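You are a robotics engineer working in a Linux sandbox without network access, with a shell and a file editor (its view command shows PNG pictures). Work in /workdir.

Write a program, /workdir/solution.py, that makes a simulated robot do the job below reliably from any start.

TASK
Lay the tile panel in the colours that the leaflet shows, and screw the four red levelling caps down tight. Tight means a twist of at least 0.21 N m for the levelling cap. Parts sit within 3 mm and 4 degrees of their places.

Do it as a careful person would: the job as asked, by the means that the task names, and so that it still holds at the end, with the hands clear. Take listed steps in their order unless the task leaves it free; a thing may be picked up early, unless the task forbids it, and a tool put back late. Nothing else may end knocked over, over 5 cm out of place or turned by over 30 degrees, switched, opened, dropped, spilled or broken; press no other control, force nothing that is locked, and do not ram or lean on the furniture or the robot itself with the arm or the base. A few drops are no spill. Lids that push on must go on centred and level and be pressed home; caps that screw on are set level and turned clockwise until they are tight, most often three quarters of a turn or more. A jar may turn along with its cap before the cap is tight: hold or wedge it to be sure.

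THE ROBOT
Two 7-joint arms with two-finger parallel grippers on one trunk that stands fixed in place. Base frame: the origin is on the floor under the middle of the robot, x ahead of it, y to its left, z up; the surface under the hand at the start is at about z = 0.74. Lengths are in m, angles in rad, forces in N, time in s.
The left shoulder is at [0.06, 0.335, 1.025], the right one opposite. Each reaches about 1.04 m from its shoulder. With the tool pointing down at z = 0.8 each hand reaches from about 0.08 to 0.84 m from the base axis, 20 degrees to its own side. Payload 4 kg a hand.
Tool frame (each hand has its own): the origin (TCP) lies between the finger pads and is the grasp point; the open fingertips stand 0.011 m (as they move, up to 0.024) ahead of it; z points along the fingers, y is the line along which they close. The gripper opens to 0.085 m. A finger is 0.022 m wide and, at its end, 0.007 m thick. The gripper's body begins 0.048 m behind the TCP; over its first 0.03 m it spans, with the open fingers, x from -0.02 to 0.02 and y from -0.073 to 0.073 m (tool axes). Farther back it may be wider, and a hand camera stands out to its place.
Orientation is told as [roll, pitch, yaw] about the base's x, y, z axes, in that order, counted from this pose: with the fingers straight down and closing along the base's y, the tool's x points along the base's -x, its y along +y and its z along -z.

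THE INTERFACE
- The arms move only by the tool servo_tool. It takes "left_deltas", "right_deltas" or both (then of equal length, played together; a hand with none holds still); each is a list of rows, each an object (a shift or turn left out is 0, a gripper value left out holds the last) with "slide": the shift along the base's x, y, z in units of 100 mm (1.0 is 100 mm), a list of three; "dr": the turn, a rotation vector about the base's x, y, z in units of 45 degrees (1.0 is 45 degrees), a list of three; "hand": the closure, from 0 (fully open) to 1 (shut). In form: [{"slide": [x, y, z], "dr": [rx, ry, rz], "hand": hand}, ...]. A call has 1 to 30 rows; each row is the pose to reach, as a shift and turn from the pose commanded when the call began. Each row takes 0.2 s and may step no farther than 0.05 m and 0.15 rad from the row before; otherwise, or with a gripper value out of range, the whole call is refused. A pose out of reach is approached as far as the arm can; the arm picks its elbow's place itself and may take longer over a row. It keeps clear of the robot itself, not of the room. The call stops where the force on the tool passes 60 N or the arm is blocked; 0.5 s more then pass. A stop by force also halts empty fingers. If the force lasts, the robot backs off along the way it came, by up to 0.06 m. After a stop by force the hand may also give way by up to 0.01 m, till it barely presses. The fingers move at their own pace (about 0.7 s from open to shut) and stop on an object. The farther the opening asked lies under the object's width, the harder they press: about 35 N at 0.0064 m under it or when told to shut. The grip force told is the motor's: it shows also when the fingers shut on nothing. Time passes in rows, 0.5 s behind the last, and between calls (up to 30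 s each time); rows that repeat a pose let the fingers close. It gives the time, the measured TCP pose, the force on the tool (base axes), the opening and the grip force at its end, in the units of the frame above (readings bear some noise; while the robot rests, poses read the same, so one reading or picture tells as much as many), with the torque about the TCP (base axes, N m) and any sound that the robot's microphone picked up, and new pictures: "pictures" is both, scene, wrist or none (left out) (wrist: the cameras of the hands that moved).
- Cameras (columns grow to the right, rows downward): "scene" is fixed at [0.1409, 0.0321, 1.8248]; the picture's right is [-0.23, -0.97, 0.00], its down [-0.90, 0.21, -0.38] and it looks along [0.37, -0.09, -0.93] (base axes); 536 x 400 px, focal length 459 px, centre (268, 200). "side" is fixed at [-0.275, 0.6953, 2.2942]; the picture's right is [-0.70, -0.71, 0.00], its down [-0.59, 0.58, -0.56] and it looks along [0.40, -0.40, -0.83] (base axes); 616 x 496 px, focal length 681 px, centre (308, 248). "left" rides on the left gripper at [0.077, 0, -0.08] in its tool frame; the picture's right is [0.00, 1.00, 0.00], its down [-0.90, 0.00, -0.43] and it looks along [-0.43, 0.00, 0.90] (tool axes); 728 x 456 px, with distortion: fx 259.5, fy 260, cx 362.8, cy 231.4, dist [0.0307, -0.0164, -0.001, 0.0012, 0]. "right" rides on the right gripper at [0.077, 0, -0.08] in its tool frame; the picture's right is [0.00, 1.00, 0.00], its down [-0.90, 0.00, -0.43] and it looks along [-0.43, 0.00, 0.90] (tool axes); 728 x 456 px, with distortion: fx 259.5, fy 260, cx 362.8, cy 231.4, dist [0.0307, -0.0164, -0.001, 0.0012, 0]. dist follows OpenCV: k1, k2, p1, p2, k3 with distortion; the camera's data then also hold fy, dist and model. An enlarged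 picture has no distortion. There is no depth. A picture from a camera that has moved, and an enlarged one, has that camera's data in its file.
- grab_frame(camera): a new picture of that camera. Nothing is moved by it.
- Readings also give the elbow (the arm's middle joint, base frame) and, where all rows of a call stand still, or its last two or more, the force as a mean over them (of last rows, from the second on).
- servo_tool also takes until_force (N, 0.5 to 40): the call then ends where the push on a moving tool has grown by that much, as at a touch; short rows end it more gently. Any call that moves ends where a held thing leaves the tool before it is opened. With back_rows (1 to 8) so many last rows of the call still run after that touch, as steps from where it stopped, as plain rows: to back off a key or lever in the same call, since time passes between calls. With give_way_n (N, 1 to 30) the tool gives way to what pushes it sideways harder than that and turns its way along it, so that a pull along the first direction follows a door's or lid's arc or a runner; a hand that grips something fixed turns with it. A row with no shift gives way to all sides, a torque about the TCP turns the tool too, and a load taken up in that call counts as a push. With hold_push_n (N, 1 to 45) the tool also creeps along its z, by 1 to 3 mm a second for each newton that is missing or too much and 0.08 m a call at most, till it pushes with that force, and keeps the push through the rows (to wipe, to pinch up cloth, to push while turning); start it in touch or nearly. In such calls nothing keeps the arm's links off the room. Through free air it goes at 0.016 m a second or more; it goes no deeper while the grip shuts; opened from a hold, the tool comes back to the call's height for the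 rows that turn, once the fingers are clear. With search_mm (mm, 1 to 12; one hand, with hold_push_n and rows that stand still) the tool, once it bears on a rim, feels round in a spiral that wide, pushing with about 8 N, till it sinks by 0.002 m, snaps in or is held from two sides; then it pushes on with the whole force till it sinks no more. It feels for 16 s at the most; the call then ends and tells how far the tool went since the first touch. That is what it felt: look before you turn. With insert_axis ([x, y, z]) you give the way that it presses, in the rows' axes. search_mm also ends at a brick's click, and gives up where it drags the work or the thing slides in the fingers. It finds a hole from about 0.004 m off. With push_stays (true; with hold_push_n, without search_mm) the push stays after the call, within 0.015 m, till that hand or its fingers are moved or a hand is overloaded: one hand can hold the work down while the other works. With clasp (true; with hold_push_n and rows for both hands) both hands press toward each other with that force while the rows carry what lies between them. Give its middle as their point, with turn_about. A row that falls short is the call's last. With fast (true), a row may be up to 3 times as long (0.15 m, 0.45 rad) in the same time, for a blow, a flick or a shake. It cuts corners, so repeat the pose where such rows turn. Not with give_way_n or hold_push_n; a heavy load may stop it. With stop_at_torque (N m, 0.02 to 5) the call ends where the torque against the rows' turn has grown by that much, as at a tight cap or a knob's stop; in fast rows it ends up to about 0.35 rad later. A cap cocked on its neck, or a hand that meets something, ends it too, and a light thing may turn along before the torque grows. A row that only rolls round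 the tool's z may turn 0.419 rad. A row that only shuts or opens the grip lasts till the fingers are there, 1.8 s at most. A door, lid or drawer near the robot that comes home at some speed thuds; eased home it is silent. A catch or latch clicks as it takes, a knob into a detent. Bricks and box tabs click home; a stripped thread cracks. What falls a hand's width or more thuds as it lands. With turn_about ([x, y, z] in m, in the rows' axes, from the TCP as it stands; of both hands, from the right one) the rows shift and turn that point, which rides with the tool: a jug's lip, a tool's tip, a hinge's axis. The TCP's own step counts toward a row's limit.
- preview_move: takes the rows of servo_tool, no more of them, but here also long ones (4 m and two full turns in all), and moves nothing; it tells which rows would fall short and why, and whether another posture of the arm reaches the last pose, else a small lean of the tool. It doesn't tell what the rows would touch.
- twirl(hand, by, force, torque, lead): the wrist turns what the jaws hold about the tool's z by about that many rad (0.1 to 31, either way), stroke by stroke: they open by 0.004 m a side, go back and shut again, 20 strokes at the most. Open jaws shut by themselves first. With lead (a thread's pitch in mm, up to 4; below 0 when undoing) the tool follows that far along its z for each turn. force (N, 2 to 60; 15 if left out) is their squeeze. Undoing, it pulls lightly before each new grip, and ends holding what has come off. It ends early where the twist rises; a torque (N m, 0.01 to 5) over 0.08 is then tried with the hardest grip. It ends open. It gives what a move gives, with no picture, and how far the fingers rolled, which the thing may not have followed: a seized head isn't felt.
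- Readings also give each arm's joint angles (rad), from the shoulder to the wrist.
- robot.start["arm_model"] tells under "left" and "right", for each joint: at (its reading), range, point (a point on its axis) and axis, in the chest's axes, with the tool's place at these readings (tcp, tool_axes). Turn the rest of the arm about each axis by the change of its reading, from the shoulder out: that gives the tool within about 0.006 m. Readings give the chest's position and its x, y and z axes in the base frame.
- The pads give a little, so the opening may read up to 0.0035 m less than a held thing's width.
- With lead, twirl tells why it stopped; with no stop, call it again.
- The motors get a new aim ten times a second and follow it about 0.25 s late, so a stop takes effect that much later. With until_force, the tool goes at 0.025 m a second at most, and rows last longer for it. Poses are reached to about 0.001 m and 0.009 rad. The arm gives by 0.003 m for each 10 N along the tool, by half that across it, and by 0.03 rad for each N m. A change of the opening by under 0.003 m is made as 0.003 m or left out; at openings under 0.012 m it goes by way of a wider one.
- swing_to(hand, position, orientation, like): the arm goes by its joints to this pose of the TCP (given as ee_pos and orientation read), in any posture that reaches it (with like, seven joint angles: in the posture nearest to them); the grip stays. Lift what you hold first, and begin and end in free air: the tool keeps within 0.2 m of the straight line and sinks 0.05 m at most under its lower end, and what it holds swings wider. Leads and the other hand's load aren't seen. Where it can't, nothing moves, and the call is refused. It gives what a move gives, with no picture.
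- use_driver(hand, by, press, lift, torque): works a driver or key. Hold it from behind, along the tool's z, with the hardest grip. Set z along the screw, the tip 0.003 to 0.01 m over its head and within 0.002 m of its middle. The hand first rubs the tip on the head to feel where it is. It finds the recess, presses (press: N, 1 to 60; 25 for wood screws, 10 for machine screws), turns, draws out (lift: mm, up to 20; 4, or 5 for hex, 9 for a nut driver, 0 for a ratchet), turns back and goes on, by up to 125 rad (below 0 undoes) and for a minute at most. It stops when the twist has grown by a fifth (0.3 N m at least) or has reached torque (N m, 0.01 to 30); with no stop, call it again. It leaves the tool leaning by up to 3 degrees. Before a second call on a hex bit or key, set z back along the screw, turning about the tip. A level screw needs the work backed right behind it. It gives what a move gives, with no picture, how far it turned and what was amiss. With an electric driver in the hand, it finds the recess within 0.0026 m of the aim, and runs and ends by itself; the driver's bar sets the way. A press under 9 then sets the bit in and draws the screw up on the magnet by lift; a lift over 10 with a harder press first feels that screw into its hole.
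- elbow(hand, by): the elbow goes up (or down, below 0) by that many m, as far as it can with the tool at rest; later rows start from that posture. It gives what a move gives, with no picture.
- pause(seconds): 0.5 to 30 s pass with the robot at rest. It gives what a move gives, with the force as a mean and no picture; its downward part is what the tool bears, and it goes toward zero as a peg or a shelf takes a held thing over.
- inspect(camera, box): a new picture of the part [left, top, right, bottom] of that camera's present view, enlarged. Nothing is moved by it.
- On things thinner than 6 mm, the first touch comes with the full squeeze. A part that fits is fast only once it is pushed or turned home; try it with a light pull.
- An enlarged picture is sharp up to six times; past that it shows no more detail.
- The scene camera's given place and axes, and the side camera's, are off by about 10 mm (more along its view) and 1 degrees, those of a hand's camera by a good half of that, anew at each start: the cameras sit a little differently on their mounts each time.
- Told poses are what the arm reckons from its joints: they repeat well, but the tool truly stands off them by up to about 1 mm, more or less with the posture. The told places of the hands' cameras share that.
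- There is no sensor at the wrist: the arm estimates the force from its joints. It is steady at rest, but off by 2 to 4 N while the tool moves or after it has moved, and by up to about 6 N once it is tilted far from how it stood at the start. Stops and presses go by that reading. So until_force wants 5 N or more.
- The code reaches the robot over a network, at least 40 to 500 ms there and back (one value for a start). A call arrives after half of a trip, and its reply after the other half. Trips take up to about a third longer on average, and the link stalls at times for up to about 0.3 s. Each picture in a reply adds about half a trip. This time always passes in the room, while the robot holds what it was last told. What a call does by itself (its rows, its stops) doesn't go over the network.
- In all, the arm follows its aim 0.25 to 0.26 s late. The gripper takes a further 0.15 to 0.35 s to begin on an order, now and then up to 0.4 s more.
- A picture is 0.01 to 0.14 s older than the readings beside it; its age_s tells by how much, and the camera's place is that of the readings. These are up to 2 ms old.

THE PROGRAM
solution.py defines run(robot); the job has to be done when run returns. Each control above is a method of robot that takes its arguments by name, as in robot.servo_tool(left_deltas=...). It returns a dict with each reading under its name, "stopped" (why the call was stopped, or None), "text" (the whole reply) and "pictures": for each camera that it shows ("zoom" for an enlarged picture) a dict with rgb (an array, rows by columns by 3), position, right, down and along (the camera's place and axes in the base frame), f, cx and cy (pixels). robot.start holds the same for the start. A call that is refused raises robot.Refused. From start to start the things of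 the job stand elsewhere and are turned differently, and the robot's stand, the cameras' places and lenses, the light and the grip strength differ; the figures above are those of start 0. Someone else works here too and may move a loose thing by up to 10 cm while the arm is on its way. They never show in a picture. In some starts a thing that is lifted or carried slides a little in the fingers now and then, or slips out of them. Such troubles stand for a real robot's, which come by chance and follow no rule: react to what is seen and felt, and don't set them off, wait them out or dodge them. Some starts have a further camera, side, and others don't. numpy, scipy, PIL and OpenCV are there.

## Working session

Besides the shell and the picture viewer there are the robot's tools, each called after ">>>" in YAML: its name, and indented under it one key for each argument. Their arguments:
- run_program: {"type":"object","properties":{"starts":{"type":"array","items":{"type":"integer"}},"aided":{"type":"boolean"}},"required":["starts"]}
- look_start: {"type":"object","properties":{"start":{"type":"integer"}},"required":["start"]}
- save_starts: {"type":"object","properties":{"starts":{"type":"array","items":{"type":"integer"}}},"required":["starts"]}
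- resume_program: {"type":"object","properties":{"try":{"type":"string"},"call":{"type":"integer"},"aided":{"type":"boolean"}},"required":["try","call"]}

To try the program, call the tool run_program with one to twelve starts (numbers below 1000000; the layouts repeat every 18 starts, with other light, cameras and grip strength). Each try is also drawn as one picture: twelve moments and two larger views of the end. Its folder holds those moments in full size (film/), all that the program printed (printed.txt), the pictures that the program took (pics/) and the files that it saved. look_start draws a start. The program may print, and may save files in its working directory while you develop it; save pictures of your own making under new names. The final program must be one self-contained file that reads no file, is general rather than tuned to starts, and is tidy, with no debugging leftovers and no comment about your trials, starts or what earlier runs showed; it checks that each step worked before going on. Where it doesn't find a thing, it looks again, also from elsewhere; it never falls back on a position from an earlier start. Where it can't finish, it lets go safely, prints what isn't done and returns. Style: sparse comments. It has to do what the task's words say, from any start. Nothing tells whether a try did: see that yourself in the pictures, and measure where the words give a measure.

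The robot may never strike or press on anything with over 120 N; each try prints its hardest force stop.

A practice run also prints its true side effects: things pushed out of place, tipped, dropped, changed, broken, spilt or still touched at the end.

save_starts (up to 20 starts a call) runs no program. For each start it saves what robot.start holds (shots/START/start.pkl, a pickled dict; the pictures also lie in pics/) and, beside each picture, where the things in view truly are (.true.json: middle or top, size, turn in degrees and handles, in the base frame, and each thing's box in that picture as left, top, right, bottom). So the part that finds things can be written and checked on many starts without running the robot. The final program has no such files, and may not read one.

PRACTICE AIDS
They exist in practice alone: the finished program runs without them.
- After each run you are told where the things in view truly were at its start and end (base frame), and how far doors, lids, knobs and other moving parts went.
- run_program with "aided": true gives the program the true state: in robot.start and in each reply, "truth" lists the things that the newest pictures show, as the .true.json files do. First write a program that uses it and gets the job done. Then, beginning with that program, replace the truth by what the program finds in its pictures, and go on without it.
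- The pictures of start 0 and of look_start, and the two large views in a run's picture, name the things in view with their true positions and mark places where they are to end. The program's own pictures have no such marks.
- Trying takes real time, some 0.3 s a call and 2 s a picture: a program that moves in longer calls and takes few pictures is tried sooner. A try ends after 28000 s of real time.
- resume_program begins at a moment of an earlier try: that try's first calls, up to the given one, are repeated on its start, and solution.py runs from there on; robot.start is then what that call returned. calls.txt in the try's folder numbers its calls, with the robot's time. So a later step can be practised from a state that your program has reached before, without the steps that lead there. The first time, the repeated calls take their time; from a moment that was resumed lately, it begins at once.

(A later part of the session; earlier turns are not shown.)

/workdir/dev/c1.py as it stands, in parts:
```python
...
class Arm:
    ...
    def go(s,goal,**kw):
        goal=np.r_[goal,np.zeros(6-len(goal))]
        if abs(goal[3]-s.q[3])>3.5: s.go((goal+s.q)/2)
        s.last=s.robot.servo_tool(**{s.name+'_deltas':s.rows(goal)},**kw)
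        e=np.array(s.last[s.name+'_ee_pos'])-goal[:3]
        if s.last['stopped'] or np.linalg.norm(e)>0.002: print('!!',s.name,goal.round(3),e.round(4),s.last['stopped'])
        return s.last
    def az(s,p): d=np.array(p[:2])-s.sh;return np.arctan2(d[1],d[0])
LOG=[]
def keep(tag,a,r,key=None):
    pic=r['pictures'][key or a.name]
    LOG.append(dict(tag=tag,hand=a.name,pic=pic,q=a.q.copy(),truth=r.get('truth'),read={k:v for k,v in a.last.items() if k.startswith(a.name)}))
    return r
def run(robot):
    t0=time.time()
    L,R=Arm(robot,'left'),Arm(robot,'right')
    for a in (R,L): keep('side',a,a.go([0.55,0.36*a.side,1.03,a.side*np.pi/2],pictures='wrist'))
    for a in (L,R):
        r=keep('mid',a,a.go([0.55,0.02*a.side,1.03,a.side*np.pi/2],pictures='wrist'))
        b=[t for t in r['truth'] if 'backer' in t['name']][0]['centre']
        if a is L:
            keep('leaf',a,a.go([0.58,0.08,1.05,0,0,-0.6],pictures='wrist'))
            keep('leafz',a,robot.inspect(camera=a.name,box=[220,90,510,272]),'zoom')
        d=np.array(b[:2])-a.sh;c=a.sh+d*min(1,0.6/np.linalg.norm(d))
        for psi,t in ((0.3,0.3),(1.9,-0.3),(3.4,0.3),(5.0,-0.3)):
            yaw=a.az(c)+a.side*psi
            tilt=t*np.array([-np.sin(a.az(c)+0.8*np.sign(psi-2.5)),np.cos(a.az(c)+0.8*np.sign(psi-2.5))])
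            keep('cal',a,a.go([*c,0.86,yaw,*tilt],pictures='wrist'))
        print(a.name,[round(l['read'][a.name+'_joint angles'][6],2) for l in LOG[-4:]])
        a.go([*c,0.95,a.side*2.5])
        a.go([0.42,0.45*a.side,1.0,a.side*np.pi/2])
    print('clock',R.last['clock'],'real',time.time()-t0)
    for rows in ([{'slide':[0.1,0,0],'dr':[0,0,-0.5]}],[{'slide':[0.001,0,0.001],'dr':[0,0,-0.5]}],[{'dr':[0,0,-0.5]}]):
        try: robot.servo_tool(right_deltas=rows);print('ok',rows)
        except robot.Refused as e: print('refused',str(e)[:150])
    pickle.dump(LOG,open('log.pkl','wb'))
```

>>> run_program:
  starts: [108,109,110,111]
  aided: true

```text
start 108: the program ran to its end; ended at 65 s after 21 calls; force stops 0; side effects: none; picture: runs/011_start108/film.png
truly, at the start (base frame, m): tile backer board middle [0.535, 0.013, 0.763], turned -89.0 degrees; green wall tile middle [0.514, 0.335, 0.755], turned -97.0 degrees; white wall tile middle [0.656, 0.317, 0.755], turned -97.0 degrees; white half tile middle [0.51, -0.398, 0.755], turned -85.0 degrees; yellow wall tile middle [0.429, -0.405, 0.755], turned 104.0 degrees; green half tile middle [0.479, -0.273, 0.755], turned 7.0 degrees; white wall tile middle [0.421, 0.418, 0.755], turned -144.0 degrees; green wall tile middle [0.585, 0.326, 0.755], turned -97.0 degrees; blue border tile middle [0.566, -0.345, 0.755], turned -85.0 degrees; blue border tile middle [0.613, -0.341, 0.755], turned -85.0 degrees; levelling cap middle [0.671, -0.252, 0.761], turned 24.0 degrees; levelling cap middle [0.666, -0.312, 0.761], turned -85.0 degrees; levelling cap middle [0.671, -0.36, 0.761], turned -85.0 degrees; levelling cap middle [0.675, -0.408, 0.761], turned -85.0 degrees; small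 tile board middle [0.549, -0.347, 0.744], turned -85.0 degrees; long tile board middle [0.549, 0.33, 0.744], turned -97.0 degrees
truly, at the end (base frame, m): tile backer board middle [0.535, 0.013, 0.763], turned -89.0 degrees; green wall tile middle [0.514, 0.335, 0.755], turned -97.0 degrees; white wall tile middle [0.656, 0.317, 0.755], turned -97.0 degrees; white half tile middle [0.51, -0.398, 0.755], turned -85.0 degrees; yellow wall tile middle [0.429, -0.405, 0.755], turned 104.0 degrees; green half tile middle [0.479, -0.273, 0.755], turned 7.0 degrees; white wall tile middle [0.421, 0.418, 0.755], turned -144.0 degrees; green wall tile middle [0.585, 0.326, 0.755], turned -97.0 degrees; blue border tile middle [0.566, -0.345, 0.755], turned -85.0 degrees; blue border tile middle [0.613, -0.341, 0.755], turned -85.0 degrees; levelling cap middle [0.671, -0.252, 0.761], turned 24.0 degrees; levelling cap middle [0.666, -0.312, 0.761], turned -85.0 degrees; levelling cap middle [0.671, -0.36, 0.761], turned -85.0 degrees; levelling cap middle [0.675, -0.408, 0.761], turned -85.0 degrees; small tile board middle [0.549, -0.347, 0.744], turned -85.0 degrees; long tile board middle [0.549, 0.33, 0.744], turned -97.0 degrees
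left [2.47, 1.26, -0.11, -1.71]
right [2.5, 0.48, -0.56, -1.75]
clock 62.1 real 47.82131218910217
refused row 1 steps farther than a row can; nothing moved
ok [{'slide': [0.001, 0, 0.001], 'dr': [0, 0, -0.5]}]
ok [{'dr': [0, 0, -0.5]}]

start 109: the program ran to its end; ended at 64 s after 21 calls; force stops 0; side effects: none; picture: runs/011_start109/film.png
truly, at the start (base frame, m): tile backer board middle [0.543, 0.08, 0.763], turned 167.0 degrees; green wall tile middle [0.515, 0.378, 0.755], turned -96.0 degrees; white wall tile middle [0.659, 0.364, 0.755], turned -96.0 degrees; white half tile middle [0.482, -0.312, 0.755], turned -98.0 degrees; yellow wall tile middle [0.417, -0.254, 0.755], turned -98.0 degrees; green half tile middle [0.496, -0.217, 0.755], turned -98.0 degrees; white wall tile middle [0.417, 0.328, 0.755], turned -113.0 degrees; green wall tile middle [0.587, 0.371, 0.755], turned -96.0 degrees; blue border tile middle [0.541, -0.35, 0.755], turned 84.0 degrees; blue border tile middle [0.595, -0.28, 0.755], turned -98.0 degrees; levelling cap middle [0.656, -0.195, 0.761], turned -152.0 degrees; levelling cap middle [0.653, -0.265, 0.761], turned -98.0 degrees; levelling cap middle [0.646, -0.312, 0.761], turned -98.0 degrees; levelling cap middle [0.639, -0.36, 0.761], turned -98.0 degrees; small tile board middle [0.531, -0.271, 0.744], turned -98.0 degrees; long tile board middle [0.551, 0.375, 0.744], turned -96.0 degrees
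truly, at the end (base frame, m): tile backer board middle [0.543, 0.08, 0.763], turned 167.0 degrees; green wall tile middle [0.515, 0.378, 0.755], turned -96.0 degrees; white wall tile middle [0.659, 0.364, 0.755], turned -96.0 degrees; white half tile middle [0.482, -0.312, 0.755], turned -98.0 degrees; yellow wall tile middle [0.417, -0.254, 0.755], turned -98.0 degrees; green half tile middle [0.496, -0.217, 0.755], turned -98.0 degrees; white wall tile middle [0.417, 0.328, 0.755], turned -113.0 degrees; green wall tile middle [0.587, 0.371, 0.755], turned -96.0 degrees; blue border tile middle [0.541, -0.35, 0.755], turned 84.0 degrees; blue border tile middle [0.595, -0.28, 0.755], turned -98.0 degrees; levelling cap middle [0.656, -0.195, 0.761], turned -152.0 degrees; levelling cap middle [0.653, -0.265, 0.761], turned -98.0 degrees; levelling cap middle [0.646, -0.312, 0.761], turned -98.0 degrees; levelling cap middle [0.639, -0.36, 0.761], turned -98.0 degrees; long tile board middle [0.551, 0.375, 0.744], turned -96.0 degrees; small tile board middle [0.531, -0.271, 0.744], turned -98.0 degrees
left [2.53, 1.49, 0.03, -1.51]
right [2.54, 0.53, -0.51, -1.71]
clock 61.0 real 45.33238625526428
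refused row 1 steps farther than a row can; nothing moved
ok [{'slide': [0.001, 0, 0.001], 'dr': [0, 0, -0.5]}]
ok [{'dr': [0, 0, -0.5]}]

start 110: the program ran to its end; ended at 63 s after 21 calls; force stops 0; side effects: none; picture: runs/011_start110/film.png
truly, at the start (base frame, m): tile backer board middle [0.57, 0.098, 0.763], turned -61.0 degrees; green wall tile middle [0.504, 0.42, 0.755], turned -90.0 degrees; white wall tile middle [0.674, 0.479, 0.755], turned 79.0 degrees; white half tile middle [0.515, -0.277, 0.755], turned -90.0 degrees; yellow wall tile middle [0.448, -0.248, 0.755], turned 88.0 degrees; green half tile middle [0.515, -0.181, 0.755], turned -90.0 degrees; white wall tile middle [0.406, 0.388, 0.755], turned -116.0 degrees; green wall tile middle [0.576, 0.42, 0.755], turned -90.0 degrees; blue border tile middle [0.575, -0.228, 0.755], turned -90.0 degrees; blue border tile middle [0.632, -0.306, 0.755], turned 89.0 degrees; levelling cap middle [0.62, -0.171, 0.761], turned -176.0 degrees; levelling cap middle [0.678, -0.203, 0.761], turned -90.0 degrees; levelling cap middle [0.678, -0.251, 0.761], turned -90.0 degrees; levelling cap middle [0.678, -0.299, 0.761], turned -90.0 degrees; small tile board middle [0.558, -0.228, 0.744], turned -90.0 degrees; long tile board middle [0.54, 0.42, 0.744], turned -90.0 degrees
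truly, at the end (base frame, m): tile backer board middle [0.57, 0.098, 0.763], turned -61.0 degrees; green wall tile middle [0.504, 0.42, 0.755], turned -90.0 degrees; white wall tile middle [0.674, 0.479, 0.755], turned 79.0 degrees; white half tile middle [0.515, -0.277, 0.755], turned -90.0 degrees; yellow wall tile middle [0.448, -0.248, 0.755], turned 88.0 degrees; green half tile middle [0.515, -0.181, 0.755], turned -90.0 degrees; white wall tile middle [0.406, 0.388, 0.755], turned -116.0 degrees; green wall tile middle [0.576, 0.42, 0.755], turned -90.0 degrees; blue border tile middle [0.575, -0.228, 0.755], turned -90.0 degrees; blue border tile middle [0.632, -0.306, 0.755], turned 89.0 degrees; levelling cap middle [0.62, -0.171, 0.761], turned -176.0 degrees; levelling cap middle [0.678, -0.203, 0.761], turned -90.0 degrees; levelling cap middle [0.678, -0.251, 0.761], turned -90.0 degrees; levelling cap middle [0.678, -0.299, 0.761], turned -90.0 degrees; long tile board middle [0.54, 0.42, 0.744], turned -90.0 degrees; small tile board middle [0.558, -0.228, 0.744], turned -90.0 degrees
left [2.56, 1.49, 0.02, -1.51]
right [2.59, 0.63, -0.45, -1.58]
clock 60.9 real 45.69866323471069
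refused row 1 steps farther than a row can; nothing moved
ok [{'slide': [0.001, 0, 0.001], 'dr': [0, 0, -0.5]}]
ok [{'dr': [0, 0, -0.5]}]

start 111: the program ran to its end; ended at 64 s after 21 calls; force stops 0; side effects: none; picture: runs/011_start111/film.png
truly, at the start (base frame, m): tile backer board middle [0.598, 0.086, 0.763], turned -82.0 degrees; green wall tile middle [0.631, 0.453, 0.755], turned -97.0 degrees; white wall tile middle [0.778, 0.503, 0.755], turned 75.0 degrees; white half tile middle [0.593, -0.261, 0.755], turned 177.0 degrees; yellow wall tile middle [0.522, -0.234, 0.755], turned -93.0 degrees; green half tile middle [0.596, -0.19, 0.755], turned -93.0 degrees; white wall tile middle [0.559, 0.462, 0.755], turned -97.0 degrees; green wall tile middle [0.702, 0.444, 0.755], turned -97.0 degrees; blue border tile middle [0.653, -0.242, 0.755], turned -93.0 degrees; blue border tile middle [0.7, -0.244, 0.755], turned -93.0 degrees; levelling cap middle [0.77, -0.157, 0.761], turned -61.0 degrees; levelling cap middle [0.758, -0.224, 0.761], turned -93.0 degrees; levelling cap middle [0.755, -0.271, 0.761], turned -93.0 degrees; levelling cap middle [0.752, -0.319, 0.761], turned -93.0 degrees; small tile board middle [0.636, -0.241, 0.744], turned -93.0 degrees
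truly, at the end (base frame, m): tile backer board middle [0.598, 0.086, 0.763], turned -82.0 degrees; green wall tile middle [0.631, 0.453, 0.755], turned -97.0 degrees; white wall tile middle [0.778, 0.503, 0.755], turned 75.0 degrees; white half tile middle [0.593, -0.261, 0.755], turned 177.0 degrees; yellow wall tile middle [0.522, -0.234, 0.755], turned -93.0 degrees; green half tile middle [0.596, -0.19, 0.755], turned -93.0 degrees; white wall tile middle [0.559, 0.462, 0.755], turned -97.0 degrees; green wall tile middle [0.702, 0.444, 0.755], turned -97.0 degrees; blue border tile middle [0.653, -0.242, 0.755], turned -93.0 degrees; blue border tile middle [0.7, -0.244, 0.755], turned -93.0 degrees; levelling cap middle [0.77, -0.157, 0.761], turned -61.0 degrees; levelling cap middle [0.758, -0.224, 0.761], turned -93.0 degrees; levelling cap middle [0.755, -0.271, 0.761], turned -93.0 degrees; levelling cap middle [0.752, -0.319, 0.761], turned -93.0 degrees; long tile board middle [0.667, 0.448, 0.744], turned -97.0 degrees; small tile board middle [0.636, -0.241, 0.744], turned -93.0 degrees
left [2.53, 1.3, -0.1, -1.69]
right [2.57, 0.56, -0.49, -1.65]
clock 61.6 real 45.84929394721985
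refused row 1 steps farther than a row can; nothing moved
ok [{'slide': [0.001, 0, 0.001], 'dr': [0, 0, -0.5]}]
ok [{'dr': [0, 0, -0.5]}]
```

```bash
cd /workdir; cat > dev/mont.py <<'EOF'
import pickle,sys,numpy as np,cv2
from PIL import Image
def mont(ims,cols,path='v/a.png',scale=1):
    h=max(i.shape[0] for i in ims);w=max(i.shape[1] for i in ims)
    rows=(len(ims)+cols-1)//cols;M=np.zeros((rows*h,cols*w,3),'u1')
    for k,i in enumerate(ims):
        if i.ndim==2: i=np.dstack([i]*3)
        M[k//cols*h:k//cols*h+i.shape[0],k%cols*w:k%cols*w+i.shape[1]]=np.clip(i,0,255)
    if scale!=1: M=cv2.resize(M,None,fx=scale,fy=scale,interpolation=cv2.INTER_AREA if scale<1 else cv2.INTER_CUBIC)
    Image.fromarray(M).save(path)
EOF
python3 -c "
import sys;sys.path.insert(0,'dev')
from mont import *
L=pickle.load(open('runs/011_start109/log.pkl','rb'))
print([l['tag'] for l in L])
mont([l['pic']['rgb'] for l in L[:6]],2)
"
```

```text
['side', 'side', 'mid', 'leaf', 'leafz', 'cal', 'cal', 'cal', 'cal', 'mid', 'cal', 'cal', 'cal', 'cal']
```

View /workdir/v/a.png

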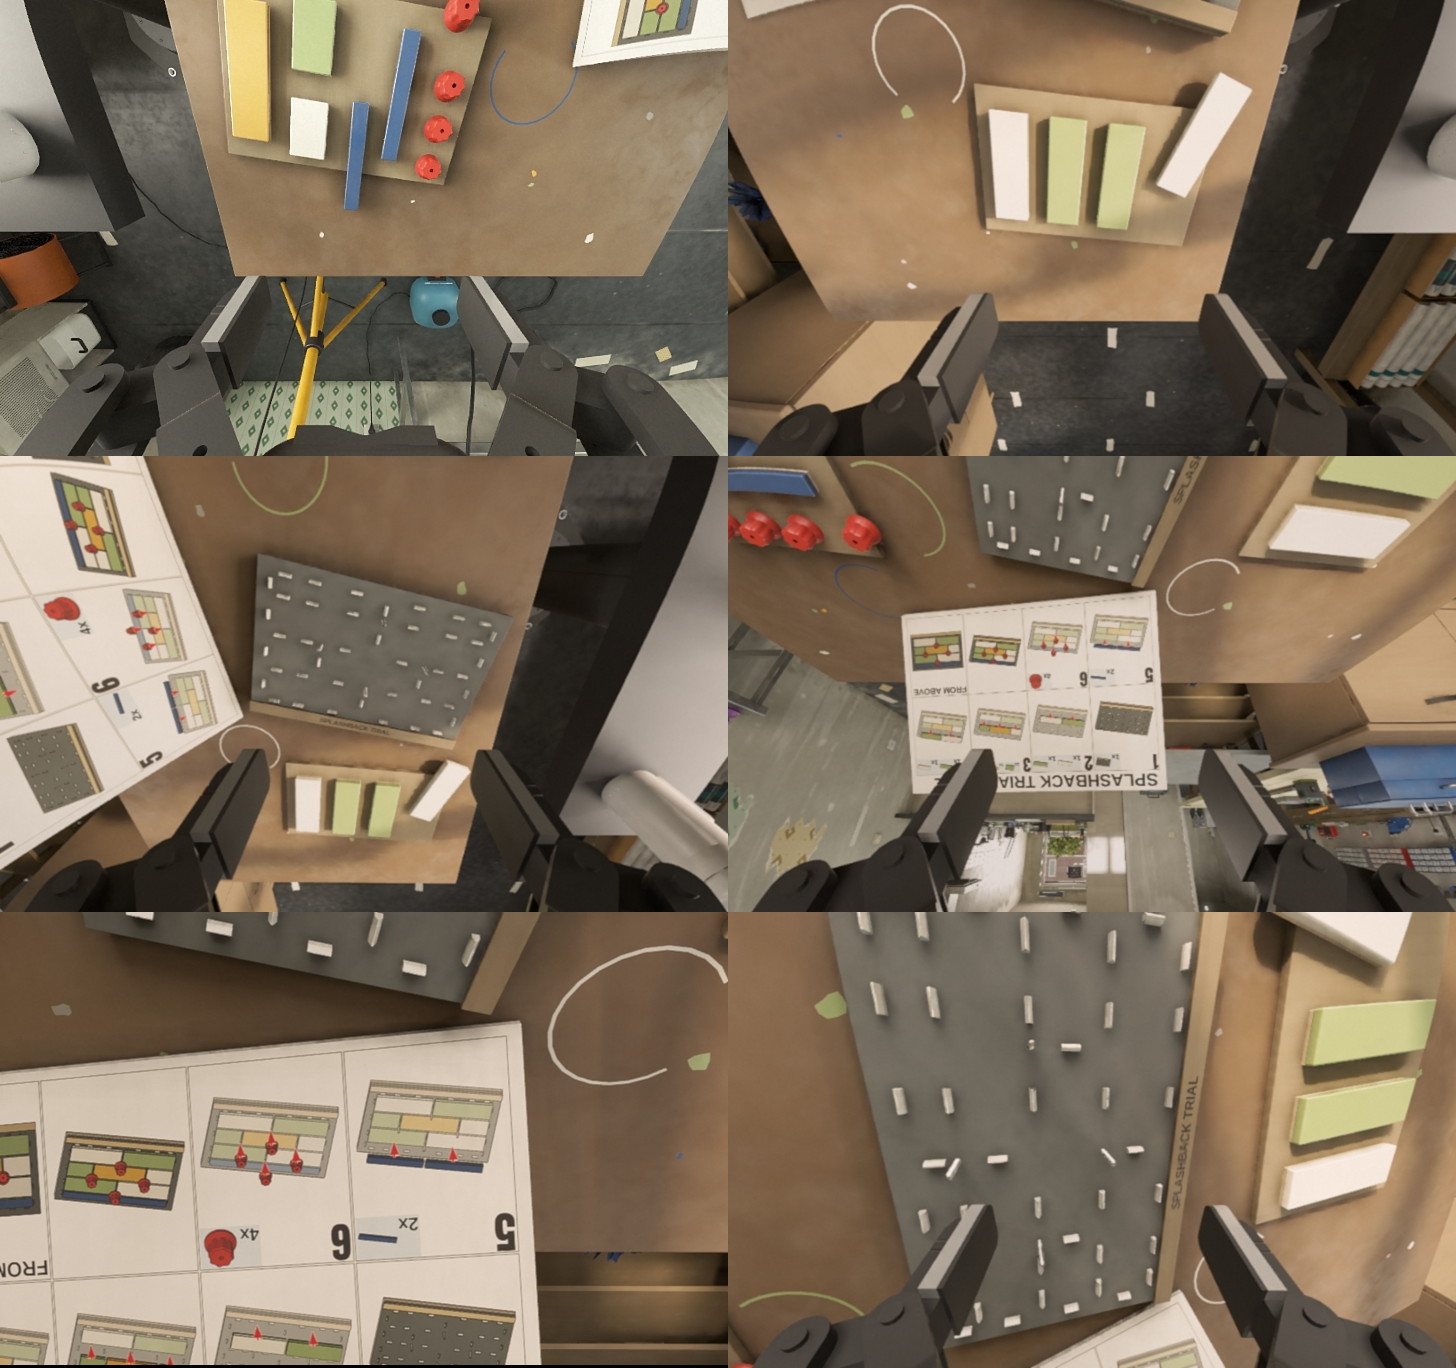

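```bash
cd /workdir; python3 - <<'EOF'
s=open('dev/c1.py').read()
s=s.replace("box=[220,90,510,272]","box=[140,90,560,353]")
s=s.replace("""        print(a.name,[round(l['read'][a.name+'_joint angles'][6],2) for l in LOG[-4:]])
        a.go([*c,0.95,a.side*2.5])
""","""        a.go([*c,0.9,a.side*2.5])
        T=[t for l in LOG if l['tag']=='side' and l['hand']==a.name for t in l['truth'] if t['centre'][1]*a.side>0.1]
        for nm in (['white wall','green wall'] if a is L else ['cap','yellow','blue','white half']):
            ts=[t for t in T if nm in t['name'] and np.linalg.norm(np.array(t['centre'][:2])-a.sh)<0.69]
            if not ts: continue
            t=ts[int(robot.start['left_ee_pos'][0]*1e4)%len(ts)];p=t['centre'][:2]
            yaw=np.radians(t['yaw']);yaw=a.az(p)+a.side*((a.side*(yaw-a.az(p))-0.2)%np.pi+0.2)
            keep('near '+nm,a,a.go([*p,0.84,yaw],pictures='wrist'))
        a.go([*a.q[:2],0.95,a.q[3]])
""")
s=s[:s.index("    print('clock'")]+"    pickle.dump(LOG,open('log.pkl','wb'))\n"
open('dev/c2.py','w').write(s)
EOF
cp dev/c2.py solution.py
```

```text
(no output)
```

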